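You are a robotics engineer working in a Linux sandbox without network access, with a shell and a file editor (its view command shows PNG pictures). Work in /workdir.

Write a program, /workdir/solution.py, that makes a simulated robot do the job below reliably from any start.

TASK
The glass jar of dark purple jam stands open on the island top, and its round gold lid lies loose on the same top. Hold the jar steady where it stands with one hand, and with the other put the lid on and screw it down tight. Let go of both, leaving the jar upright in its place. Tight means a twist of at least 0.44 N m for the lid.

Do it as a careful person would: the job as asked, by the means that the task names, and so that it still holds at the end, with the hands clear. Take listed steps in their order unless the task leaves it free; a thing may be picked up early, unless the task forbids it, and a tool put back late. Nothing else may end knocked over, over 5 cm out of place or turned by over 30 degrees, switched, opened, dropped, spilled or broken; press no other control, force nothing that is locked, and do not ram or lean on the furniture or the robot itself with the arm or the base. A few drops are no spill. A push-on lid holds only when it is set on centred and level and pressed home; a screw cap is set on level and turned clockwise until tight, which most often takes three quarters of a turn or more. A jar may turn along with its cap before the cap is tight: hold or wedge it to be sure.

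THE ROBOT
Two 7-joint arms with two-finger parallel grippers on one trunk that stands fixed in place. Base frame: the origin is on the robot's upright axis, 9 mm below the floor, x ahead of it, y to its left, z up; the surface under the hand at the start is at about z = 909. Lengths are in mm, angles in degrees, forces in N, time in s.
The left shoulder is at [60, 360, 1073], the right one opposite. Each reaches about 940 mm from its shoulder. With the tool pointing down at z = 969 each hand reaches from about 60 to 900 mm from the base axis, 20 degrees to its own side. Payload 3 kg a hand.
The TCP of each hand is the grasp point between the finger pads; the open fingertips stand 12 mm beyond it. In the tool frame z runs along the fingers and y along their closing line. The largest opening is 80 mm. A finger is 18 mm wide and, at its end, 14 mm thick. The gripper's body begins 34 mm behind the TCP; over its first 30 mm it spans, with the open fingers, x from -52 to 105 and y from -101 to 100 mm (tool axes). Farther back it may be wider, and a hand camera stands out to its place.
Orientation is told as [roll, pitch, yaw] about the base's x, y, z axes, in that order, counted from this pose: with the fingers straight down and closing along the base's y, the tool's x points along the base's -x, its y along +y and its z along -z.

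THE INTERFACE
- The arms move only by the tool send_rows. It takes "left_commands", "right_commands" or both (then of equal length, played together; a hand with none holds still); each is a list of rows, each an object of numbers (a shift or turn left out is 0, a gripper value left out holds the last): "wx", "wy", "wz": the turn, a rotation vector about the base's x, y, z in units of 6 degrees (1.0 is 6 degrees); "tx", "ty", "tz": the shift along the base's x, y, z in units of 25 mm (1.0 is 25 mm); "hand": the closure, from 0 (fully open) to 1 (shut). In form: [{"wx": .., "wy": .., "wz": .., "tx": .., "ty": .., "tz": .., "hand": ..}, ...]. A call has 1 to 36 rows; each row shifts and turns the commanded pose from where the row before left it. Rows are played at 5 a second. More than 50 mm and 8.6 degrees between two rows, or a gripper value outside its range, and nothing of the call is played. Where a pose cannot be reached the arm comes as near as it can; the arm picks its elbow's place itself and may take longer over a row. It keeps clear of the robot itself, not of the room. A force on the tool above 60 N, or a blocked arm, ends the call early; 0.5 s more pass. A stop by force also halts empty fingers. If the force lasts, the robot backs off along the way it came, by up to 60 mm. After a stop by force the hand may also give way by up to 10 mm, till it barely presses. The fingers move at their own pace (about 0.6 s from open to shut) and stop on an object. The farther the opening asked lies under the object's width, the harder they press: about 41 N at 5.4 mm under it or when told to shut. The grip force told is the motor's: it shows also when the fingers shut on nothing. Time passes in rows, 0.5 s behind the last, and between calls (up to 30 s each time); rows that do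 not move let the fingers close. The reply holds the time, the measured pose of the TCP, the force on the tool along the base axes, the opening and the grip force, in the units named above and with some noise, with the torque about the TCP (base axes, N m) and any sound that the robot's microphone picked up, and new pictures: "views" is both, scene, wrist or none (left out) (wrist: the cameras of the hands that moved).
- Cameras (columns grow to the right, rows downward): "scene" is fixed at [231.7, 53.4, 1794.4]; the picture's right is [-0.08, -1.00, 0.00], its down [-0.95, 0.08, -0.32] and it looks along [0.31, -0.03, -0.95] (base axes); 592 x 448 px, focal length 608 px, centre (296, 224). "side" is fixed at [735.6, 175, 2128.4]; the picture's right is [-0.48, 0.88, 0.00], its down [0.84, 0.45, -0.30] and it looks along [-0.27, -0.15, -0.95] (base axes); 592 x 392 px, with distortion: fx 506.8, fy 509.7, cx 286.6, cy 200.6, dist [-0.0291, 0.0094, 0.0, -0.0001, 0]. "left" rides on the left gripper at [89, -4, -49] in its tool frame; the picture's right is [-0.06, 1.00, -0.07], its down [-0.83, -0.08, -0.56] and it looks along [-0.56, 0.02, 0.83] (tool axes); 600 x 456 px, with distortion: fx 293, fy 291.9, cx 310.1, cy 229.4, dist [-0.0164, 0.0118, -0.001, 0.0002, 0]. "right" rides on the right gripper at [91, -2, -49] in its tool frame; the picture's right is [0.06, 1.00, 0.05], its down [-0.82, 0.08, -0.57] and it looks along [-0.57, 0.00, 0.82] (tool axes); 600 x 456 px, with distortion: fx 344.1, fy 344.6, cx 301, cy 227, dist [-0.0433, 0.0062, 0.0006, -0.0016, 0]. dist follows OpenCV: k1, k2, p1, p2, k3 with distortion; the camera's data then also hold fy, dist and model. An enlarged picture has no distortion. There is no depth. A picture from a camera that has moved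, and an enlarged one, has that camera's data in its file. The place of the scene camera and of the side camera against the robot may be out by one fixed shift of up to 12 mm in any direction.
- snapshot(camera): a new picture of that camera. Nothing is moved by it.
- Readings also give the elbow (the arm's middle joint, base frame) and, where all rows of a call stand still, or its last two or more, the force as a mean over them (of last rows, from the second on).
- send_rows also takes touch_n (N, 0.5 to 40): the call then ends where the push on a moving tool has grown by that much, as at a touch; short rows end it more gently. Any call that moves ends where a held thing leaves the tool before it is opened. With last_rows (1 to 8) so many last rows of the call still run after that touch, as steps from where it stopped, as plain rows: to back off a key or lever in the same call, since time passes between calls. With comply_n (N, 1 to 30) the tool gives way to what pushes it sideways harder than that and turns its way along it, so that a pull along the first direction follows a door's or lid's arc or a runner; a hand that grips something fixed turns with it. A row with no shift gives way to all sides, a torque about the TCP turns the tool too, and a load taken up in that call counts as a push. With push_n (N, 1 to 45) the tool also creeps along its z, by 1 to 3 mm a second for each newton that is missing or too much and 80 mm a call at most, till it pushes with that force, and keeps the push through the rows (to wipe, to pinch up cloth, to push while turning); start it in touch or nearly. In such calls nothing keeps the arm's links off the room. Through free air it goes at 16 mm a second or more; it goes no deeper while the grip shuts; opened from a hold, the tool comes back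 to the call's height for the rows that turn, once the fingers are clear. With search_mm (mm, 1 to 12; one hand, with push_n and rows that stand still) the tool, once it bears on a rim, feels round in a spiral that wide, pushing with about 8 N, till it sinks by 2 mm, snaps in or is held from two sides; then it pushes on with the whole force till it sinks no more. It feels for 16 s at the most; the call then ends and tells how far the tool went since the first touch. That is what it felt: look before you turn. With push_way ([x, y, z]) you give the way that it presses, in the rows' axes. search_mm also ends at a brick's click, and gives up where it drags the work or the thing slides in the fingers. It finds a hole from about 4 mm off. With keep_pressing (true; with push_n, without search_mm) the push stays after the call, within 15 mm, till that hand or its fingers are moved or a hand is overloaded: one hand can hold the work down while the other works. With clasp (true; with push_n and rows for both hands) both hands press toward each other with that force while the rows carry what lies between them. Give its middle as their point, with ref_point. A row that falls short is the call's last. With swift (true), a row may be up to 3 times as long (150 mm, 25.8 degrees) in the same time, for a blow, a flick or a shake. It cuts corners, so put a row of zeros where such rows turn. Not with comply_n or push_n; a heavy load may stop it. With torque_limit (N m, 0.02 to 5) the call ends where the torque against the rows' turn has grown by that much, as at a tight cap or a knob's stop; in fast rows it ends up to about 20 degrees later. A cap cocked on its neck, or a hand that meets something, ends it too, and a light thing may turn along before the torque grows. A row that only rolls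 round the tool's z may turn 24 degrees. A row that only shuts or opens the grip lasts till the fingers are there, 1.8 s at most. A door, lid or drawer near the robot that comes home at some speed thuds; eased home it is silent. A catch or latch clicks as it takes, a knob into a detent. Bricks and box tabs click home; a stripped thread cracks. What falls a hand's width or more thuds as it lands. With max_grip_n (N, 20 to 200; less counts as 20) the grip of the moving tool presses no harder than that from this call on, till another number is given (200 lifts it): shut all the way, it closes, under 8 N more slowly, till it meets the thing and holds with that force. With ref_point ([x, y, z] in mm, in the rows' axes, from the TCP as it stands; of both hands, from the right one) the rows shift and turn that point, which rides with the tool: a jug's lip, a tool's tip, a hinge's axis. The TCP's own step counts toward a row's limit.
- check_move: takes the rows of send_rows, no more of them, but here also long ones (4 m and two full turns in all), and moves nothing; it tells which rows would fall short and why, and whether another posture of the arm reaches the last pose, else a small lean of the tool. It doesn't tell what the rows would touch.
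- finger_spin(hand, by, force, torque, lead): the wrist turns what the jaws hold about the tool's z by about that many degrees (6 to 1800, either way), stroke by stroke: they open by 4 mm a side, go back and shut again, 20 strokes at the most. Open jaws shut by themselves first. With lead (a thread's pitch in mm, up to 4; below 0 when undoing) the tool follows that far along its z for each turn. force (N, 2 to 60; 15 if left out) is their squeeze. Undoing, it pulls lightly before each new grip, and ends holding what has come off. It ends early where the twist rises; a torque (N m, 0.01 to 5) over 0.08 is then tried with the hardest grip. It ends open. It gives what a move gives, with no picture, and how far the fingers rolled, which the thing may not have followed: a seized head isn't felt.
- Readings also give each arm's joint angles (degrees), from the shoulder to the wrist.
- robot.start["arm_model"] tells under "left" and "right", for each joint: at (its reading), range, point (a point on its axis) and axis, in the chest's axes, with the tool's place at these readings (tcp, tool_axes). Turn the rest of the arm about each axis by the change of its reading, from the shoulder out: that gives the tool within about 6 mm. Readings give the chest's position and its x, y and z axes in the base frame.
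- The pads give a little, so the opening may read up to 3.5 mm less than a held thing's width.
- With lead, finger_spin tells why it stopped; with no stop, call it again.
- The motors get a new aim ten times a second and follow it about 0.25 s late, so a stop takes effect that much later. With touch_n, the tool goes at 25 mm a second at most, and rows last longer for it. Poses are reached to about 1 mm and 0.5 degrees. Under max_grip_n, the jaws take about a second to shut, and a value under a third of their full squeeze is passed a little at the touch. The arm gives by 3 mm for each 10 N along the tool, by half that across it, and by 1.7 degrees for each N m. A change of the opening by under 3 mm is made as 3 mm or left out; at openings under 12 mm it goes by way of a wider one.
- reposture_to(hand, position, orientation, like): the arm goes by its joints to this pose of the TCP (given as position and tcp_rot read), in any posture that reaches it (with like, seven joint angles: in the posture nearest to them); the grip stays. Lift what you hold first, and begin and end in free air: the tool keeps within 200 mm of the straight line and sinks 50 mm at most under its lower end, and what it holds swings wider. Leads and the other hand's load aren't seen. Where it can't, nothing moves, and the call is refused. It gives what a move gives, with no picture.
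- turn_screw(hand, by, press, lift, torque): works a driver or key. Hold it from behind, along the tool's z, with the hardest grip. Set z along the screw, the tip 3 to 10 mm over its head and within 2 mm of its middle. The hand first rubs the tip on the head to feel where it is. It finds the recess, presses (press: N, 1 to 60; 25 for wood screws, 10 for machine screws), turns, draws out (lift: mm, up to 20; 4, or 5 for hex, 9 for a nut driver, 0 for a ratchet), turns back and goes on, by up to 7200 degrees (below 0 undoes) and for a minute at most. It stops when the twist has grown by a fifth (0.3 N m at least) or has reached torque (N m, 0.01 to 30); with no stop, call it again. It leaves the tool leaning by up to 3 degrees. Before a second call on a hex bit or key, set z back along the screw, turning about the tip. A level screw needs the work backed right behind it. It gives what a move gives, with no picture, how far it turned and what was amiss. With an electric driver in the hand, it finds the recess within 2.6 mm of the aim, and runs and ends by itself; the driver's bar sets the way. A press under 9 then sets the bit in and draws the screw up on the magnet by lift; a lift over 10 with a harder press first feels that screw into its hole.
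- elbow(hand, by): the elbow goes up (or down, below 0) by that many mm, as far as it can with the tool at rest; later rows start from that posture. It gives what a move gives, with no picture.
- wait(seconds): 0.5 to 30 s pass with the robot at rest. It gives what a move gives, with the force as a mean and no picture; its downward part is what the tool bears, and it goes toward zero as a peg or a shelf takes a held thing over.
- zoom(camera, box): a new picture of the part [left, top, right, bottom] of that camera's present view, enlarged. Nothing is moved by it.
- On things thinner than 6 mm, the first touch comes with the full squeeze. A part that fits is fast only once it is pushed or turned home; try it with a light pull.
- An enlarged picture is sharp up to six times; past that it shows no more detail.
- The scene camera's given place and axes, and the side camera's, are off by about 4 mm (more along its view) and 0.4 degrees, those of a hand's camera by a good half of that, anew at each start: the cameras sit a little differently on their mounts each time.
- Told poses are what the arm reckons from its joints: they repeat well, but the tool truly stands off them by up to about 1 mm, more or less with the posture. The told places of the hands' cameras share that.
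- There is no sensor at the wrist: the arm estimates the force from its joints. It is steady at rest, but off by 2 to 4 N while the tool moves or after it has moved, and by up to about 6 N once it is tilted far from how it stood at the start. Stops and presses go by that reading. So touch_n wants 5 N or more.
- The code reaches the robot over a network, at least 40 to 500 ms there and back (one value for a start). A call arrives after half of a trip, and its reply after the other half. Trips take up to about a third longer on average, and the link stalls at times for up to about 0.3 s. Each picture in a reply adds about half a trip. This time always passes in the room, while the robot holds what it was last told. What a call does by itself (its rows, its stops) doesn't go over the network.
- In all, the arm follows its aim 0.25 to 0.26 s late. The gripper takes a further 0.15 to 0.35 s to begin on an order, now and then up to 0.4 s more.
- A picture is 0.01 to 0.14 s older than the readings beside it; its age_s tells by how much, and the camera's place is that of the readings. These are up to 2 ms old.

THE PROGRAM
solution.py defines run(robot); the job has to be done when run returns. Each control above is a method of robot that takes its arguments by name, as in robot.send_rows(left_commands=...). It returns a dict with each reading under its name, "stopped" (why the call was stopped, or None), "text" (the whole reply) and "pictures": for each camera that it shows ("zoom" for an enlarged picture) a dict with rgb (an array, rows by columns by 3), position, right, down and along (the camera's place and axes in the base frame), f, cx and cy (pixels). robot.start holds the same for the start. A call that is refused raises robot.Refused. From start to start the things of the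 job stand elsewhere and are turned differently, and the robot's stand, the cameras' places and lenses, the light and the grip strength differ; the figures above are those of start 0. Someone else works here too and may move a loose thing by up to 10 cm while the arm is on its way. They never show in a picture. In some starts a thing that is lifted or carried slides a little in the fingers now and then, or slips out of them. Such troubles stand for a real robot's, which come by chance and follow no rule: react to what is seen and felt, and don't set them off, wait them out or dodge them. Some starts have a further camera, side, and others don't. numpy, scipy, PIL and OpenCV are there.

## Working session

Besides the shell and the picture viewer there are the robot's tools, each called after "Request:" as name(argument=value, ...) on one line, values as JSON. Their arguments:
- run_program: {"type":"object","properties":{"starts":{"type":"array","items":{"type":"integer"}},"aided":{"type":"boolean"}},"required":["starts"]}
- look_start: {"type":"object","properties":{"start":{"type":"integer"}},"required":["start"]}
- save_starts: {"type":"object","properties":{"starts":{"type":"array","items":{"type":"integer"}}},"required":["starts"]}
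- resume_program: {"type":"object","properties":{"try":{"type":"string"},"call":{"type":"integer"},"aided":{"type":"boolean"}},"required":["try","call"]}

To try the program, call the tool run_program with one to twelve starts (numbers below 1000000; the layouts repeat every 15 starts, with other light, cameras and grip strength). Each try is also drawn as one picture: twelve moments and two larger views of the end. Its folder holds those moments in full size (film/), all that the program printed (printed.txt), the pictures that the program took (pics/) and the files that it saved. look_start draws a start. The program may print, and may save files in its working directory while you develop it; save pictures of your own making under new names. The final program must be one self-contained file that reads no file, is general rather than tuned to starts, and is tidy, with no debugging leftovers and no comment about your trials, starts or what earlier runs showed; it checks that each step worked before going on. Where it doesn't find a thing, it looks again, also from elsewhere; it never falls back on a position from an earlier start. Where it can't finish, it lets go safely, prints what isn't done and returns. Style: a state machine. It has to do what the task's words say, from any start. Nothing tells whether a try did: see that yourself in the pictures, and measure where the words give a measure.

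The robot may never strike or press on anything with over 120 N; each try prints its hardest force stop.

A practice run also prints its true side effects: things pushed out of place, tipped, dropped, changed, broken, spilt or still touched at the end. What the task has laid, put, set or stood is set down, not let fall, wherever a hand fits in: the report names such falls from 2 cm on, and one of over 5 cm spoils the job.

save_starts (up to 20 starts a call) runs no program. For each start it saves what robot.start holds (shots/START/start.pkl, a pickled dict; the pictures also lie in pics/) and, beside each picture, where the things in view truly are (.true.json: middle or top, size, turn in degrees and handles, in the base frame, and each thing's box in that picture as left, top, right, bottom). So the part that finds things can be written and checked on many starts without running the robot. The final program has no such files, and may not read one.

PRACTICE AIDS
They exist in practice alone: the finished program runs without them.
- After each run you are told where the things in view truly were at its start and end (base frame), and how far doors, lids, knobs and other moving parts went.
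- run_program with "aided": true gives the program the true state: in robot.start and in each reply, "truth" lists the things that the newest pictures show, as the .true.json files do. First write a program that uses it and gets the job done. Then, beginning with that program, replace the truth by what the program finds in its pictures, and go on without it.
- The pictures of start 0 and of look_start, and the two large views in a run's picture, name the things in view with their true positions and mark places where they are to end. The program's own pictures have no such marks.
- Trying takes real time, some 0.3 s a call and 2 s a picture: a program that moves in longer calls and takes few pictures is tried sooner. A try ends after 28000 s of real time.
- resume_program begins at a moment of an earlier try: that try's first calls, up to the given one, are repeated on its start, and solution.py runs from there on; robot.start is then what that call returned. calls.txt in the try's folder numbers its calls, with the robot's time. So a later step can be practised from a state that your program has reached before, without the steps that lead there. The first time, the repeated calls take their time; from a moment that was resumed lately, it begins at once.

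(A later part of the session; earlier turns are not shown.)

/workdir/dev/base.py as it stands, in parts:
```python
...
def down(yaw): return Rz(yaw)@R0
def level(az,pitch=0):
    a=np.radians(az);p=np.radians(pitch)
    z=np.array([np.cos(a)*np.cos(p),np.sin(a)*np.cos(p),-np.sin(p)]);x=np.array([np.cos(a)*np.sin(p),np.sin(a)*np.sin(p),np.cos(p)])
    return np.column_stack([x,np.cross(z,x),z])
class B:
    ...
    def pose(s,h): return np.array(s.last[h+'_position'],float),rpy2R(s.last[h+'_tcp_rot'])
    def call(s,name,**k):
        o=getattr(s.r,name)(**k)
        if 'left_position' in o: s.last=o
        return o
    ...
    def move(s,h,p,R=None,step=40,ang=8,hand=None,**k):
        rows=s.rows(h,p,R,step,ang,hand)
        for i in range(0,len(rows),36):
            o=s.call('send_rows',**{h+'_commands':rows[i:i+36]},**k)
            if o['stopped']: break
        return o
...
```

```bash
cd /workdir; sed -n 34,48p runs/007_start12/calls.txt | tr '\n' ';'; echo; sed -n 24,34p runs/007_start11/calls.txt | tr '\n' ';'; sed -n 56,66p runs/007_start11/calls.txt | tr '\n' ';'; grep -h 'touch' runs/007*/printed.txt | cut -c1-120; cat > dev/x.py <<'E'
def find(o,n):
    T=o['truth']; T=T['things'] if isinstance(T,dict) else T
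    return next((t for t in T if t['name']==n),None)
def tools(robot,b,cam):
    def tr(tag=''):
        o=robot.snapshot(camera=cam); l=find(o,'lid'); j=find(o,'blueberry jam jar'); print('   TRUTH',tag,l and (l['centre'],l['tilt'],l['foot_top_z'],l['yaw']),'|',j and (j['centre'],j['yaw'],j['tilt']))
    def extra(o): return [l[:90] for l in o['text'].split('\n') if not l.startswith(('left_','right_','left j','right j','time','chest','head'))]
    def sh(tag,h): o=b.last; print(f"{o['time']:6.1f} {tag}",h[0],o[h+'_position'],o[h+'_tcp_rot'],o[h+'_force'],o[h+'_moment'],o[h+'_width'],extra(o))
    def S(h,rows,**k): return b.call('send_rows',**{h+'_commands':rows},**k)
    return tr,sh,S
E
cat > dev/e7.py <<'E'
def run(robot):
    b=B(robot); tr,sh,S=tools(robot,b,'left'); h='right'
    sh('start',h); sh('','left'); tr()
    p,_=b.pose(h)
    S(h,[{'hand':0}]); sh('open',h); tr()
    b.move(h,[*p[:2],1087],down(147)); sh('back',h); print(b.last['right_joint angles'])
    S(h,[{}]*3); sh('still',h)
    S(h,[{'hand':1}]); sh('shut',h); tr()
    for i in range(6):
        o=S(h,[{'wz':-1}],push_n=6,torque_limit=0.6); sh('turn',h)
        if o['stopped']: break
    tr()
E
cat dev/base.py dev/x.py dev/e7.py > solution.py
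```

```text
34 39.0 s snapshot;35 39.1 s snapshot;36 40.4 s send_rows;37 43.7 s send_rows;38 61.3 s send_rows;39 61.4 s snapshot;40 61.5 s snapshot;41 65.3 s send_rows;42 67.5 s send_rows;43 70.5 s send_rows;44 72.2 s send_rows;45 73.8 s send_rows;46 75.6 s send_rows;47 77.5 s send_rows;48 79.3 s send_rows;
24 38.0 s send_rows;25 38.3 s snapshot;26 40.6 s send_rows;27 41.0 s snapshot;28 42.8 s send_rows;29 43.1 s snapshot;30 45.1 s send_rows;31 47.0 s send_rows;32 47.4 s snapshot;33 49.8 s send_rows;34 50.1 s snapshot;56 100.4 s send_rows;57 102.4 s send_rows;58 104.4 s send_rows;59 104.8 s snapshot;60 106.3 s send_rows;61 108.0 s send_rows;62 108.3 s snapshot;63 109.7 s send_rows;64 112.1 s send_rows;65 112.4 s snapshot;  13.4   touch 12.8 left [642.9, 129.4, 921.8] [0.0, -0.5, -39.7] [0.4, -1.0, -0.6] [0.32, 0.14, 0.18] 80.0 0.1 ['stoppe
  14.7   touch 11.5 right [577.0, 166.5, 896.5] [-0.1, 0.1, 65.0] [-1.1, -1.2, 3.3] [0.17, -0.02, 0.07] 79.9 0.1 ['stopp
  60.4   search right [584.4, -296.3, 988.7] [0.3, 0.4, 128.0] [-0.1, 2.4, 9.0] [-0.33, 0.26, 0.04] 56.6 61.5 ['the righ
  20.3   touch 11.7 right [624.8, 16.6, 872.7] [0.0, -0.1, 54.9] [0.4, 0.3, 0.7] [-0.11, 0.01, 0.08] 79.9 0.0 ['stopped 
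  59.2   search right [521.1, -378.8, 960.4] [0.2, 0.4, 122.0] [-1.4, -0.3, -0.3] [-0.05, -0.12, 0.03] 53.6 56.7 ['the r
  16.2   touch 13.1 right [704.1, 74.1, 990.1] [-0.1, -0.1, 55.0] [1.8, -0.4, 0.7] [-0.15, 0.46, -0.01] 80.1 0.0 ['stopp
  61.3   search right [714.8, -58.1, 1088.6] [-0.6, 0.8, 147.3] [8.9, -6.2, 6.7] [-0.1, 0.13, 0.06] 60.9 38.0 ['the righ
  12.7   touch 12.1 left [663.0, 201.5, 967.1] [0.0, 0.0, -35.2] [0.0, -2.4, -0.6] [0.01, -0.08, 0.34] 79.9 0.0 ['stoppe
  36.3   touch 12.6 right [612.9, 152.9, 967.6] [0.0, 0.0, 65.3] [-0.9, -1.3, -0.5] [0.35, -0.08, 0.08] 79.9 0.1 ['stopp
  81.5   search right [751.6, -111.9, 1071.7] [0.0, -0.1, 146.6] [-0.2, -1.3, 5.9] [0.49, -0.25, 0.02] 65.1 29.7 ['the r
  14.3   touch 12.6 right [600.3, 190.9, 965.6] [0.0, -0.3, 65.0] [0.0, 0.0, 1.6] [-0.05, 0.03, 0.1] 80.0 0.0 ['stopped 
  59.9   search right [700.9, -48.2, 1077.5] [-0.1, 0.1, 147.2] [0.8, -2.4, 6.3] [0.03, 0.02, 0.04] 66.7 31.3 ['the righ
```

Request:
resume_program(try="007_start12", call=41, aided=true)

```text
start 12: the program ran to its end; ended at 78 s after 12 calls; force stops 0; side effects: food is still touched; food/cap is still touched; picture: runs/008_start12/film.png
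truly, at the start (base frame, mm): blueberry jam jar middle [718.0, -61.0, 1030.0], turned -12.0 degrees; felt pad middle [696.0, -344.0, 979.0], turned -108.0 degrees; felt pad middle [702.0, -381.0, 979.0], turned -71.0 degrees; felt pad middle [731.0, -338.0, 979.0], turned -34.0 degrees; felt pad backing card middle [728.0, -358.0, 977.0], turned -80.0 degrees; felt pad middle [738.0, -375.0, 979.0], turned 3.0 degrees; bare wooden block middle [730.0, -488.0, 998.0], turned -62.0 degrees; lid middle [704.0, 74.0, 984.0], turned -93.0 degrees; bare wooden block middle [692.0, -564.0, 998.0], turned -109.0 degrees; gold wooden block middle [878.0, -454.0, 998.0], turned -112.0 degrees
truly, at the end (base frame, mm): blueberry jam jar middle [717.0, -59.0, 1030.0], turned -12.0 degrees; lid middle [717.0, -59.0, 1081.0], turned -113.0 degrees; jewelled tray foot middle [936.0, -12.0, 1014.0], turned -84.0 degrees; left island drawer middle [655.0, -139.0, 810.0], slid to 0.0 (shut 0.0, open 356.0); felt pad middle [981.0, -10.0, 995.0], turned 104.0 degrees; felt pad middle [994.0, -105.0, 995.0], turned 141.0 degrees; felt pad middle [731.0, -338.0, 979.0], turned -34.0 degrees; felt pad middle [696.0, -344.0, 979.0], turned -108.0 degrees; felt pad backing card middle [728.0, -358.0, 977.0], turned -80.0 degrees; felt pad middle [738.0, -375.0, 979.0], turned 3.0 degrees; felt pad middle [702.0, -381.0, 979.0], turned -71.0 degrees; felt pad middle [1079.0, -91.0, 995.0], turned 30.0 degrees; marble tray middle [1058.0, -183.0, 986.0], turned -81.0 degrees; felt pad middle [1082.0, 2.0, 995.0], turned -7.0 degrees; marble care sticker middle [1064.0, -213.0, 994.0], turned 100.0 degrees; felt pad middle [1030.0, -279.0, 995.0], turned 178.0 degrees
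truly, parts that move: left island drawer slides from 0 (shut) to 356 (open) mm: 0 at the start, 0 to 0 on the way, 0 at the end
  65.3 start r [715.2, -57.8, 1087.4] [-1.2, -0.2, 57.6] [7.4, -4.6, 5.1] [-0.65, -0.36, 0.1] 60.9 []
  65.3  l [714.5, -47.3, 1039.5] [118.2, 89.7, -139.1] [-6.5, 5.4, -0.7] [-0.12, -0.28, 0.08] 72.0 []
   TRUTH  ([716.0, -58.0, 1081.0], 0, [1074.0, 1088.0], -95.0) | ([716.0, -58.0, 1030.0], -11.0, 0)
  67.6 open r [715.4, -58.9, 1087.2] [-1.1, -0.2, 57.6] [0.2, 0.6, 0.2] [-0.15, 0.21, 0.1] 79.8 []
   TRUTH  ([716.0, -62.0, 1081.0], 0, [1074.0, 1088.0], -95.0) | ([716.0, -62.0, 1030.0], -11.0, 0)
  70.7 back r [711.9, -52.5, 1083.6] [1.1, 0.0, 147.1] [-0.1, 0.0, 0.0] [-0.28, 0.23, 0.01] 79.8 []
[10.3, 35.3, 22.5, 68.1, -13.5, 80.0, -115.4]
  71.9 still r [711.8, -52.0, 1083.1] [1.1, 0.0, 147.1] [0.2, -0.4, -0.2] [-0.25, 0.15, 0.08] 79.8 []
  73.7 shut r [711.7, -53.4, 1083.1] [1.3, 0.1, 147.2] [-2.6, -3.5, -1.1] [-0.03, 0.31, -0.16] 61.5 []
   TRUTH  ([719.0, -58.0, 1081.0], 0, [1074.0, 1088.0], -94.0) | ([719.0, -59.0, 1030.0], -11.0, 0)
  74.6 turn r [711.6, -53.0, 1083.0] [1.2, 0.2, 140.9] [-1.8, -2.6, 4.8] [-0.26, 0.26, -0.24] 61.5 []
  75.4 turn r [711.7, -53.2, 1082.9] [1.0, 0.4, 135.2] [-1.1, -1.5, 4.5] [-0.25, 0.21, -0.14] 61.5 []
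  76.3 turn r [712.0, -52.9, 1082.8] [0.9, 0.5, 129.4] [-2.6, -0.5, 5.4] [-0.4, 0.05, 0.31] 61.5 []
  77.3 turn r [711.8, -52.4, 1082.6] [0.5, 0.6, 127.1] [1.0, -0.1, -0.6] [-0.22, 0.23, -0.06] 61.5 ['stopped in row 1 (right hand): the torque grew by the amount asked; the commanded pose is ']
   TRUTH  ([717.0, -59.0, 1081.0], 0, [1074.0, 1088.0], -113.0) | ([717.0, -59.0, 1030.0], -12.0, 0)
```

```bash
cd /workdir; cat >> dev/x.py <<'E'
def fine(b,h,p,R,**k):
    for i in range(3):
        b.move(h,p,R,**k)
        q,Q=b.pose(h)
        if np.linalg.norm(q-p)<.5 and Rot.from_matrix(Q@R.T).magnitude()<.006: break
E
cat > dev/e8.py <<'E'
def run(robot):
    b=B(robot); tr,sh,S=tools(robot,b,'left'); h='right'
    sh('start',h); tr()
    S(h,[{}]*8,push_n=8); sh('push',h); tr()
    c=b.pose(h)[0]
    def stroke(sgn,z):
        S(h,[{'hand':0}]); fine(b,h,np.r_[c[:2],z],down(102+45*sgn)); S(h,[{'hand':1}]); sh(' shut',h)
        o=S(h,[{'wz':-sgn*1.25}]*12,push_n=5,**({'torque_limit':0.5} if sgn>0 else {})); sh(' turn',h); tr(); return o['stopped']
    z=c[2]
    for tilt in (0,1.5,3,4.5):
        print('TILT',tilt)
        if tilt:
            T=Rot.from_euler('x',tilt,degrees=True).as_matrix()
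            fine(b,h,np.r_[c[:2],z+14]-T@[0,0,-12]-[0,0,12],T@down(147),step=3); tr('lifted')
            S(h,[{}]*14,push_n=8); sh('push',h); tr()
            if b.pose(h)[0][2]>z+4: S(h,[{}]*3,push_n=8,search_mm=4); sh('search',h); tr()
        stroke(1,z-1); stroke(1,z-2)
        stroke(-1,z-2); stroke(-1,z-1); stroke(-1,z)
E
cat dev/base.py dev/x.py dev/e8.py > solution.py
```

```text
(no output)
```

Request:
resume_program(try="007_start12", call=37, aided=true)

```text
start 12: the program ran to its end; ended at 283 s after 161 calls; force stops 0; side effects: food is still touched; food/cap is still touched; picture: runs/009_start12/film.png
truly, at the start (base frame, mm): blueberry jam jar middle [718.0, -61.0, 1030.0], turned -12.0 degrees; felt pad middle [696.0, -344.0, 979.0], turned -108.0 degrees; felt pad middle [702.0, -381.0, 979.0], turned -71.0 degrees; felt pad middle [731.0, -338.0, 979.0], turned -34.0 degrees; felt pad backing card middle [728.0, -358.0, 977.0], turned -80.0 degrees; felt pad middle [738.0, -375.0, 979.0], turned 3.0 degrees; bare wooden block middle [730.0, -488.0, 998.0], turned -62.0 degrees; lid middle [704.0, 74.0, 984.0], turned -93.0 degrees; bare wooden block middle [692.0, -564.0, 998.0], turned -109.0 degrees; gold wooden block middle [878.0, -454.0, 998.0], turned -112.0 degrees
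truly, at the end (base frame, mm): blueberry jam jar middle [717.0, -61.0, 1030.0], turned -10.0 degrees; lid middle [717.0, -61.0, 1082.0], turned -4.0 degrees; jewelled tray foot middle [936.0, -12.0, 1014.0], turned -84.0 degrees; left island drawer middle [655.0, -139.0, 810.0], slid to 0.0 (shut 0.0, open 356.0); felt pad middle [981.0, -10.0, 995.0], turned 104.0 degrees; felt pad middle [994.0, -105.0, 995.0], turned 141.0 degrees; felt pad middle [731.0, -338.0, 979.0], turned -34.0 degrees; felt pad middle [696.0, -344.0, 979.0], turned -108.0 degrees; felt pad backing card middle [728.0, -358.0, 977.0], turned -80.0 degrees; felt pad middle [738.0, -375.0, 979.0], turned 3.0 degrees; felt pad middle [702.0, -381.0, 979.0], turned -71.0 degrees; felt pad middle [1079.0, -91.0, 995.0], turned 30.0 degrees; marble tray middle [1058.0, -183.0, 986.0], turned -81.0 degrees; felt pad middle [1082.0, 2.0, 995.0], turned -7.0 degrees; marble care sticker middle [1064.0, -213.0, 994.0], turned 100.0 degrees; felt pad middle [1030.0, -279.0, 995.0], turned 178.0 degrees
truly, parts that move: left island drawer slides from 0 (shut) to 356 (open) mm: 0 at the start, 0 to 0 on the way, 0 at the end
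8  shut r [716.0, -60.1, 1088.4] [-0.2, 0.1, 57.0] [1.0, -0.6, -0.2] [-0.12, 0.31, -0.06] 61.5 []
 217.9  turn r [715.8, -59.9, 1088.2] [-0.1, 0.1, 147.2] [-2.2, 0.7, 4.9] [-0.11, 0.21, -0.02] 61.5 []
   TRUTH  ([717.0, -61.0, 1082.0], 0, [1075.0, 1089.0], -91.0) | ([717.0, -61.0, 1030.0], -11.0, 0)
TILT 4.5
   TRUTH lifted ([717.0, -62.0, 1097.0], 4, [1087.0, 1106.0], -92.0) | ([717.0, -62.0, 1030.0], -11.0, 0)
 225.1 push r [716.1, -60.5, 1096.9] [-3.3, -2.4, 147.2] [-1.3, -2.0, 7.6] [-0.32, 0.12, 0.05] 61.5 []
   TRUTH  ([718.0, -62.0, 1091.0], 4, [1081.0, 1101.0], -92.0) | ([717.0, -62.0, 1030.0], -11.0, 0)
 231.0 search r [714.9, -63.0, 1091.0] [-8.9, -3.2, 147.2] [0.0, 0.1, 1.4] [-0.15, 0.15, -0.11] 61.5 ['the right tool went since the first touch: [-1.3, -2.5, -6.0]', 'stopped in row 3 (right hand): it sank and bears again, or is held from two sides; the com']
   TRUTH  ([717.0, -64.0, 1086.0], 9, [1073.0, 1099.0], -91.0) | ([717.0, -62.0, 1030.0], -10.0, 0)
 237.2  shut r [716.2, -60.7, 1087.8] [0.3, 0.3, 146.8] [0.3, -0.6, -1.2] [-0.07, 0.21, -0.02] 61.5 []
 240.2  turn r [715.9, -60.6, 1087.0] [0.3, 0.2, 57.1] [-0.6, 0.2, 4.8] [-0.23, 0.24, -0.05] 61.5 []
   TRUTH  ([717.0, -61.0, 1081.0], 0, [1074.0, 1088.0], 178.0) | ([717.0, -61.0, 1030.0], -10.0, 0)
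 248.3  shut r [716.2, -60.3, 1085.7] [0.2, 0.2, 147.2] [-0.5, 0.3, -0.2] [-0.11, 0.04, 0.01] 61.2 []
 251.3  turn r [716.0, -60.3, 1084.9] [0.3, 0.1, 56.9] [-3.3, -2.4, 4.9] [-0.16, 0.26, 0.0] 61.2 []
   TRUTH  ([717.0, -61.0, 1080.0], 0, [1073.0, 1087.0], 88.0) | ([717.0, -61.0, 1030.0], -10.0, 0)
 257.1  shut r [716.9, -59.8, 1087.3] [-0.2, 0.0, 56.8] [-0.6, 0.4, -1.9] [-0.23, 0.13, -0.02] 61.2 []
 260.2  turn r [716.0, -59.8, 1088.3] [0.1, -0.1, 146.7] [-2.5, 0.5, 5.4] [-0.27, 0.28, -0.05] 61.2 []
   TRUTH  ([718.0, -61.0, 1081.0], 0, [1074.0, 1088.0], 177.0) | ([718.0, -61.0, 1030.0], -10.0, 0)
 268.5  shut r [716.6, -59.8, 1087.5] [0.2, 0.3, 57.1] [0.5, 1.1, 1.0] [-0.19, 0.25, -0.04] 61.5 []
 271.5  turn r [715.5, -59.4, 1088.2] [0.1, 0.4, 147.1] [-3.0, -0.1, 6.4] [-0.19, 0.39, -0.03] 61.5 []
   TRUTH  ([718.0, -61.0, 1082.0], 0, [1075.0, 1089.0], -93.0) | ([717.0, -61.0, 1030.0], -10.0, 0)
 279.7  shut r [716.0, -60.5, 1088.0] [-0.2, -0.3, 56.9] [0.3, 1.2, -0.4] [-0.13, -0.03, -0.08] 61.2 []
 282.7  turn r [715.4, -60.1, 1088.2] [-0.2, -0.1, 147.0] [1.8, -0.3, 4.3] [-0.21, 0.49, 0.02] 61.2 []
   TRUTH  ([717.0, -61.0, 1082.0], 0, [1075.0, 1089.0], -4.0) | ([717.0, -62.0, 1030.0], -10.0, 0)
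```

```bash
cd /workdir; cut -c1-170 runs/009_start12/printed.txt | grep -v shut
```

```text
  43.7 start r [717.0, -60.2, 1094.9] [0.1, -0.1, 147.3] [1.0, 0.1, 0.4] [-0.1, 0.37, 0.19] 61.2 ['stopped in row 13 (right hand): the force on the tool changed by as muc
   TRUTH  ([718.0, -61.0, 1089.0], 5, [1078.0, 1099.0], -1.0) | ([717.0, -61.0, 1030.0], -12.0, 0)
  46.0 push r [716.4, -60.1, 1088.5] [-0.1, 0.1, 147.3] [-2.2, -2.4, 8.2] [0.06, 0.15, -0.01] 60.9 []
   TRUTH  ([717.0, -61.0, 1082.0], 0, [1075.0, 1089.0], -4.0) | ([717.0, -61.0, 1030.0], -12.0, 0)
TILT 0
  55.4  turn r [716.4, -60.1, 1086.6] [-0.1, 0.3, 56.9] [-3.2, -0.7, 4.3] [-0.37, 0.08, -0.04] 60.9 []
   TRUTH  ([717.0, -60.0, 1081.0], 0, [1074.0, 1088.0], -95.0) | ([717.0, -60.0, 1030.0], -12.0, 0)
  66.0  turn r [715.8, -60.3, 1085.5] [0.1, -0.1, 56.8] [-3.3, -1.9, 3.8] [-0.18, 0.31, 0.15] 61.5 []
   TRUTH  ([717.0, -60.0, 1080.0], 0, [1073.0, 1087.0], 176.0) | ([717.0, -61.0, 1030.0], -12.0, 0)
  75.3  turn r [715.7, -60.0, 1087.8] [-0.1, 0.0, 147.2] [-1.5, -1.8, 5.2] [-0.19, 0.29, 0.03] 61.5 []
   TRUTH  ([717.0, -61.0, 1081.0], 0, [1074.0, 1088.0], -94.0) | ([717.0, -61.0, 1030.0], -12.0, 0)
  86.5  turn r [715.4, -59.7, 1088.8] [-0.2, -0.2, 147.1] [0.2, 1.8, 6.7] [-0.41, 0.52, -0.01] 60.9 []
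   TRUTH  ([717.0, -61.0, 1082.0], 0, [1075.0, 1089.0], -5.0) | ([717.0, -61.0, 1030.0], -12.0, 0)
  97.7  turn r [715.5, -59.9, 1088.6] [-0.3, 0.2, 146.9] [2.0, -1.0, 5.9] [-0.14, 0.54, -0.07] 61.5 []
   TRUTH  ([716.0, -61.0, 1082.0], 0, [1075.0, 1089.0], 85.0) | ([717.0, -61.0, 1030.0], -12.0, 0)
TILT 1.5
   TRUTH lifted ([718.0, -62.0, 1096.0], 1, [1088.0, 1104.0], 86.0) | ([717.0, -61.0, 1030.0], -12.0, 0)
 105.0 push r [716.4, -60.6, 1089.2] [-1.2, 0.0, 147.3] [-0.1, -0.2, 8.5] [-0.36, 0.32, 0.19] 61.5 []
   TRUTH  ([717.0, -61.0, 1083.0], 3, [1074.0, 1092.0], 87.0) | ([717.0, -61.0, 1030.0], -11.0, 0)
 113.9  turn r [715.5, -60.8, 1086.3] [0.0, 0.0, 56.9] [2.4, 1.3, 4.1] [-0.22, 0.48, 0.05] 61.5 []
   TRUTH  ([716.0, -62.0, 1081.0], 0, [1074.0, 1088.0], -3.0) | ([716.0, -62.0, 1030.0], -11.0, 0)
 125.6  turn r [716.5, -59.7, 1085.6] [0.3, -0.1, 56.8] [-5.0, -2.5, 5.3] [-0.07, 0.19, -0.01] 61.2 []
   TRUTH  ([718.0, -60.0, 1080.0], 0, [1073.0, 1087.0], -93.0) | ([718.0, -60.0, 1030.0], -11.0, 0)
 135.0  turn r [715.5, -59.6, 1087.9] [0.5, -0.2, 146.9] [-3.1, 0.4, 5.1] [-0.25, 0.33, -0.03] 60.9 []
   TRUTH  ([717.0, -61.0, 1081.0], 0, [1074.0, 1088.0], -4.0) | ([717.0, -61.0, 1030.0], -11.0, 0)
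 146.7  turn r [716.1, -60.2, 1088.1] [0.1, 0.3, 147.0] [-2.2, 1.3, 5.7] [-0.14, 0.37, 0.04] 61.5 []
   TRUTH  ([717.0, -62.0, 1082.0], 0, [1075.0, 1089.0], 86.0) | ([717.0, -61.0, 1030.0], -11.0, 0)
 157.8  turn r [715.7, -59.6, 1088.7] [0.5, -0.1, 146.8] [-2.1, -0.1, 5.4] [-0.05, 0.32, -0.01] 60.9 []
   TRUTH  ([718.0, -61.0, 1082.0], 0, [1075.0, 1089.0], 175.0) | ([717.0, -61.0, 1030.0], -11.0, 0)
TILT 3
   TRUTH lifted ([718.0, -62.0, 1095.0], 3, [1086.0, 1104.0], 176.0) | ([717.0, -62.0, 1030.0], -11.0, 0)
 165.0 push r [715.9, -60.3, 1090.2] [-2.5, -1.1, 147.0] [-2.5, -2.4, 7.7] [-0.38, 0.43, 0.08] 60.9 []
   TRUTH  ([718.0, -61.0, 1083.0], 3, [1074.0, 1092.0], 176.0) | ([717.0, -61.0, 1030.0], -11.0, 0)
 175.5  turn r [715.9, -60.5, 1087.1] [0.3, 0.2, 57.5] [1.2, -0.9, 5.6] [0.19, 0.62, 0.07] 60.9 []
   TRUTH  ([717.0, -61.0, 1081.0], 0, [1074.0, 1088.0], 87.0) | ([717.0, -61.0, 1030.0], -11.0, 0)
 186.0  turn r [715.9, -60.7, 1085.6] [-0.4, -0.1, 57.1] [0.1, -1.2, 7.1] [-0.13, 0.38, 0.0] 61.5 []
   TRUTH  ([717.0, -61.0, 1080.0], 0, [1073.0, 1087.0], -3.0) | ([717.0, -61.0, 1030.0], -11.0, 0)
 194.9  turn r [715.9, -59.9, 1087.6] [0.1, 0.4, 146.6] [-2.1, -0.3, 6.0] [-0.15, 0.21, 0.02] 61.5 []
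   TRUTH  ([717.0, -61.0, 1081.0], 0, [1074.0, 1088.0], 87.0) | ([717.0, -61.0, 1030.0], -11.0, 0)
 206.7  turn r [716.0, -59.9, 1088.2] [-0.3, 0.0, 147.4] [-0.9, -0.8, 4.4] [-0.14, 0.24, 0.05] 61.2 []
   TRUTH  ([718.0, -61.0, 1082.0], 0, [1075.0, 1089.0], 177.0) | ([717.0, -61.0, 1030.0], -11.0, 0)
 217.9  turn r [715.8, -59.9, 1088.2] [-0.1, 0.1, 147.2] [-2.2, 0.7, 4.9] [-0.11, 0.21, -0.02] 61.5 []
   TRUTH  ([717.0, -61.0, 1082.0], 0, [1075.0, 1089.0], -91.0) | ([717.0, -61.0, 1030.0], -11.0, 0)
TILT 4.5
   TRUTH lifted ([717.0, -62.0, 1097.0], 4, [1087.0, 1106.0], -92.0) | ([717.0, -62.0, 1030.0], -11.0, 0)
 225.1 push r [716.1, -60.5, 1096.9] [-3.3, -2.4, 147.2] [-1.3, -2.0, 7.6] [-0.32, 0.12, 0.05] 61.5 []
   TRUTH  ([718.0, -62.0, 1091.0], 4, [1081.0, 1101.0], -92.0) | ([717.0, -62.0, 1030.0], -11.0, 0)
 231.0 search r [714.9, -63.0, 1091.0] [-8.9, -3.2, 147.2] [0.0, 0.1, 1.4] [-0.15, 0.15, -0.11] 61.5 ['the right tool went since the first touch: [-1.3, -2.5, -6.0]', 'st
   TRUTH  ([717.0, -64.0, 1086.0], 9, [1073.0, 1099.0], -91.0) | ([717.0, -62.0, 1030.0], -10.0, 0)
 240.2  turn r [715.9, -60.6, 1087.0] [0.3, 0.2, 57.1] [-0.6, 0.2, 4.8] [-0.23, 0.24, -0.05] 61.5 []
   TRUTH  ([717.0, -61.0, 1081.0], 0, [1074.0, 1088.0], 178.0) | ([717.0, -61.0, 1030.0], -10.0, 0)
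 251.3  turn r [716.0, -60.3, 1084.9] [0.3, 0.1, 56.9] [-3.3, -2.4, 4.9] [-0.16, 0.26, 0.0] 61.2 []
   TRUTH  ([717.0, -61.0, 1080.0], 0, [1073.0, 1087.0], 88.0) | ([717.0, -61.0, 1030.0], -10.0, 0)
 260.2  turn r [716.0, -59.8, 1088.3] [0.1, -0.1, 146.7] [-2.5, 0.5, 5.4] [-0.27, 0.28, -0.05] 61.2 []
   TRUTH  ([718.0, -61.0, 1081.0], 0, [1074.0, 1088.0], 177.0) | ([718.0, -61.0, 1030.0], -10.0, 0)
 271.5  turn r [715.5, -59.4, 1088.2] [0.1, 0.4, 147.1] [-3.0, -0.1, 6.4] [-0.19, 0.39, -0.03] 61.5 []
   TRUTH  ([718.0, -61.0, 1082.0], 0, [1075.0, 1089.0], -93.0) | ([717.0, -61.0, 1030.0], -10.0, 0)
 282.7  turn r [715.4, -60.1, 1088.2] [-0.2, -0.1, 147.0] [1.8, -0.3, 4.3] [-0.21, 0.49, 0.02] 61.2 []
   TRUTH  ([717.0, -61.0, 1082.0], 0, [1075.0, 1089.0], -4.0) | ([717.0, -62.0, 1030.0], -10.0, 0)
```

```bash
cd /workdir; sed -n 52,56p runs/007_start8/calls.txt | tr '\n' ';'; cat > dev/e9.py <<'E'
def run(robot):
    b=B(robot); tr,sh,S=tools(robot,b,'left'); h='right'; H='left'
    R=b.pose(H)[1]; az=np.degrees(np.arctan2(R[1,2],R[0,2])); R=level(az); z=b.pose(h)[0][2]
    S(h,[{'hand':0}])
    small=b.last['left_width']<70
    for off,zh in ([(11,58),(9,58),(7.5,58),(9,55.5),(14,58)] if small else [(18,69),(15,69),(13,69),(15,58),(22,60)]):
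        S(H,[{'hand':0}])
        j=find(robot.snapshot(camera=H),'blueberry jam jar'); c=np.array(j['centre']); zt=j['foot_top_z'][0]
        fine(b,H,np.r_[c[:2],zt+zh]-R[:,2]*off,R,step=2); S(H,[{'hand':1}]); sh(f'HOLD {off} {zh}',H)
        c=np.array(find(robot.snapshot(camera=H),'blueberry jam jar')['centre']); print('   real off',(c-b.pose(H)[0])@R[:,2])
        fine(b,h,np.r_[c[:2],z],down(az+180+25)); S(h,[{'hand':1}])
        m=[]
        for i in range(9):
            o=S(h,[{'wz':-1/6}]*2+[{}]*2); m.append((o[h+'_moment'][2]))
        print(m); sh('',h); tr(); S(h,[{'hand':0}])
E
cat dev/base.py dev/x.py dev/e9.py > solution.py
```

```text
52 89.8 s send_rows;53 91.6 s send_rows;54 91.7 s snapshot;55 92.9 s send_rows;56 94.3 s send_rows;
```

Request:
resume_program(try="007_start11", call=58, aided=true)

```text
start 11: the program ran to its end; ended at 251 s after 107 calls; force stops 0; side effects: food is still touched; picture: runs/010_start11/film.png
truly, at the start (base frame, mm): blueberry jam jar middle [522.0, -380.0, 908.0], turned 39.0 degrees; lid middle [624.0, 17.0, 867.0], turned -43.0 degrees; jewelled tray foot middle [922.0, -26.0, 894.0], turned -82.0 degrees
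truly, at the end (base frame, mm): blueberry jam jar middle [521.0, -377.0, 908.0], turned 28.0 degrees; lid middle [521.0, -377.0, 951.0], turned 101.0 degrees; felt pad middle [702.0, -366.0, 863.0], turned -95.0 degrees; felt pad middle [715.0, -395.0, 863.0], turned -58.0 degrees; felt pad middle [731.0, -353.0, 863.0], turned -21.0 degrees; felt pad backing card middle [732.0, -370.0, 861.0], turned -67.0 degrees; felt pad middle [744.0, -383.0, 863.0], turned 16.0 degrees; bare wooden block middle [779.0, -450.0, 879.0], turned -66.0 degrees; bare wooden block middle [750.0, -546.0, 879.0], turned -88.0 degrees
truly, parts that move: left island drawer slides from 0 (shut) to 316 (open) mm: 0 at the start, 0 to 0 on the way, 0 at the end; right island drawer slides from 0 (shut) to 316 (open) mm: 0 at the start, 0 to 0 on the way, 0 at the end
 110.5 HOLD 11 58 l [524.8, -369.6, 919.3] [-51.1, 89.9, 24.1] [1.5, 2.9, 1.5] [0.0, 0.47, -0.1] 62.9 []
   real off 10.770321935636213
[0.45, 0.86, 1.07, 1.35, 1.36, 1.33, 1.23, 1.04, 0.93]
 130.6  r [521.2, -379.4, 954.6] [0.2, 0.3, 83.8] [-4.6, -0.1, 0.7] [-0.1, 0.07, 0.93] 54.2 []
   TRUTH  ([522.0, -378.0, 951.0], 0, [945.0, 958.0], 101.0) | ([522.0, -378.0, 908.0], 29.0, 0)
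 140.2 HOLD 9 58 l [523.5, -369.8, 918.6] [132.7, 89.7, -152.4] [0.1, 2.4, 0.8] [-0.1, 0.33, 0.05] 62.7 []
   real off 9.533565256337004
[0.51, 1.0, 1.32, 1.28, 1.21, 1.35, 1.2, 1.0, 0.89]
 160.6  r [520.5, -378.9, 954.9] [-0.1, 0.2, 83.7] [-3.5, -0.1, 0.7] [-0.04, -0.1, 0.89] 54.3 []
   TRUTH  ([521.0, -378.0, 951.0], 0, [945.0, 958.0], 101.0) | ([521.0, -378.0, 908.0], 28.0, 0)
 169.8 HOLD 7.5 58 l [523.9, -370.9, 919.0] [-25.9, 89.8, 49.0] [0.3, 4.0, 1.7] [0.07, 0.27, 0.15] 62.7 []
   real off 8.315755055034689
[0.5, 0.96, 1.49, 1.56, 1.48, 1.34, 1.32, 1.09, 1.01]
 190.5  r [521.3, -379.5, 954.3] [0.2, 0.1, 83.8] [-2.8, -0.5, 1.4] [0.07, 0.01, 1.01] 54.2 []
   TRUTH  ([522.0, -377.0, 951.0], 0, [945.0, 958.0], 101.0) | ([522.0, -377.0, 908.0], 29.0, 0)
 199.5 HOLD 9 55.5 l [523.7, -370.3, 917.0] [160.1, 89.6, -124.7] [0.8, 3.3, 2.2] [0.09, 0.5, -0.15] 62.7 []
   real off 8.136441046294646
[0.55, 1.1, 1.45, 1.4, 1.35, 1.33, 1.26, 1.06, 0.86]
 217.9  r [520.1, -378.3, 954.4] [0.0, -0.1, 83.1] [-2.6, -2.9, 0.6] [0.06, 0.27, 0.86] 54.2 []
   TRUTH  ([521.0, -376.0, 951.0], 0, [945.0, 957.0], 101.0) | ([521.0, -376.0, 908.0], 28.0, 0)
 227.4 HOLD 14 58 l [524.8, -364.4, 919.4] [-3.7, 90.0, 70.9] [-0.3, 3.1, 1.0] [-0.14, 0.26, -0.07] 62.7 []
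   real off 14.12010379547711
[0.54, 1.08, 1.4, 1.51, 1.37, 1.33, 1.25, 1.14, 1.01]
 248.3  r [520.2, -377.8, 954.4] [-0.1, 0.3, 83.9] [-5.2, 0.8, 1.6] [0.08, 0.01, 1.01] 54.5 []
   TRUTH  ([521.0, -376.0, 951.0], 0, [945.0, 958.0], 99.0) | ([521.0, -376.0, 908.0], 27.0, 0)
```

Request:
resume_program(try="007_start8", call=53, aided=true)

```text
start 8: the program ran to its end; ended at 212 s after 105 calls; force stops 0; side effects: food was pushed out of place; food was moved or tipped; picture: runs/011_start8/film.png
truly, at the start (base frame, mm): blueberry jam jar middle [700.0, -50.0, 1011.0], turned 148.0 degrees; lid middle [600.0, 191.0, 961.0], turned -62.0 degrees; felt pad middle [796.0, -221.0, 955.0], turned -101.0 degrees; felt pad middle [808.0, -187.0, 955.0], turned -138.0 degrees; bare wooden block middle [798.0, -329.0, 973.0], turned -56.0 degrees; felt pad middle [829.0, -233.0, 955.0], turned -27.0 degrees; felt pad backing card middle [829.0, -213.0, 953.0], turned -110.0 degrees; felt pad middle [841.0, -199.0, 955.0], turned -64.0 degrees
truly, at the end (base frame, mm): blueberry jam jar middle [722.0, -116.0, 1011.0], turned 115.0 degrees; lid middle [722.0, -116.0, 1064.0], turned 76.0 degrees; felt pad middle [808.0, -187.0, 955.0], turned -138.0 degrees; left island drawer middle [673.0, -29.0, 788.0], slid to 0.0 (shut 0.0, open 352.0); felt pad middle [796.0, -221.0, 955.0], turned -101.0 degrees; felt pad middle [841.0, -199.0, 955.0], turned -64.0 degrees; felt pad backing card middle [829.0, -213.0, 953.0], turned -110.0 degrees; felt pad middle [829.0, -233.0, 955.0], turned -27.0 degrees; jewelled tray foot middle [933.0, 130.0, 990.0], turned -77.0 degrees; bare wooden block middle [798.0, -329.0, 973.0], turned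 -56.0 degrees; felt pad middle [1001.0, 46.0, 971.0], turned 149.0 degrees; felt pad middle [977.0, 139.0, 971.0], turned 112.0 degrees; felt pad middle [1058.0, -119.0, 971.0], turned -174.0 degrees; marble tray middle [1073.0, -22.0, 961.0], turned -73.0 degrees; jewelled tray foot middle [1038.0, -226.0, 990.0], turned -75.0 degrees; marble care sticker middle [1083.0, -50.0, 970.0], turned 107.0 degrees
truly, parts that move: left island drawer slides from 0 (shut) to 352 (open) mm: 0 at the start, 0 to 0 on the way, 0 at the end
  96.3 HOLD 18 69 l [696.9, -31.6, 1022.0] [109.8, 90.0, -150.2] [0.0, 0.9, -1.0] [0.24, -0.36, -0.3] 77.5 []
   real off 17.673964253179907
[0.56, 0.98, 1.12, 1.0, 0.8, 0.78, 0.84, 1.25, 1.06]
 114.0  r [699.6, -48.9, 1071.3] [0.1, -0.1, 108.6] [-0.7, -0.5, -0.5] [-0.08, -0.1, 1.06] 67.2 []
   TRUTH  ([699.0, -49.0, 1064.0], 0, [1057.0, 1072.0], 106.0) | ([699.0, -49.0, 1011.0], 145.0, 0)
 119.2 HOLD 15 69 l [697.6, -34.3, 1022.2] [135.2, 89.9, -124.7] [-3.3, 2.9, 0.7] [0.19, -0.21, -0.05] 77.5 []
   real off 14.89342959568009
[0.48, 1.12, 1.1, 0.89, 0.88, 0.84, 0.94, 1.01, 1.09]
 136.2  r [699.4, -49.0, 1071.5] [-0.2, 0.1, 109.3] [-0.4, 3.7, -2.1] [-0.18, -0.08, 1.09] 67.2 []
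   TRUTH  ([699.0, -50.0, 1064.0], 0, [1057.0, 1072.0], 105.0) | ([699.0, -50.0, 1011.0], 145.0, 0)
 143.2 HOLD 13 69 l [697.5, -36.1, 1022.1] [147.3, 89.8, -112.6] [-1.1, -0.1, 0.0] [0.31, -0.18, -0.14] 77.7 []
   real off 13.13814045802481
[0.57, 1.03, 1.1, 1.1, 0.9, 0.72, 0.91, 1.19, 1.27]
 160.2  r [699.2, -49.2, 1070.5] [0.1, -0.4, 108.8] [0.0, 0.2, 1.2] [-0.03, 0.02, 1.27] 67.2 []
   TRUTH  ([699.0, -49.0, 1064.0], 0, [1057.0, 1072.0], 105.0) | ([699.0, -49.0, 1011.0], 144.0, 0)
 167.5 HOLD 15 58 l [696.4, -34.4, 1011.0] [52.6, 89.9, 152.5] [-3.9, 1.5, -2.0] [0.16, -0.4, 0.05] 77.5 []
   real off 14.829678455912262
[0.31, 1.06, 1.05, 1.03, 1.02, 0.75, 0.9, 1.26, 1.09]
 184.7  r [699.1, -49.0, 1070.8] [0.3, -0.2, 109.3] [-2.5, 1.2, 0.9] [0.04, 0.1, 1.09] 67.4 []
   TRUTH  ([699.0, -49.0, 1064.0], 0, [1057.0, 1072.0], 104.0) | ([699.0, -49.0, 1011.0], 143.0, 0)
 192.3 HOLD 22 60 l [695.1, -25.4, 1012.1] [82.5, 90.0, -177.5] [-0.8, 2.8, -0.7] [0.0, -0.19, -0.28] 73.8 []
   real off 25.888306370013552
[0.57, 0.02, 0.07, 0.15, 0.33, 0.37, 0.04, 0.02, -0.02]
 210.6  r [701.8, -55.5, 1073.3] [-0.5, -0.2, 106.6] [-1.8, -0.3, -0.5] [-0.07, -0.22, -0.02] 67.9 []
   TRUTH  ([702.0, -56.0, 1067.0], 21, [1045.0, 1090.0], 91.0) | ([707.0, -75.0, 1017.0], 133.0, 21)
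```

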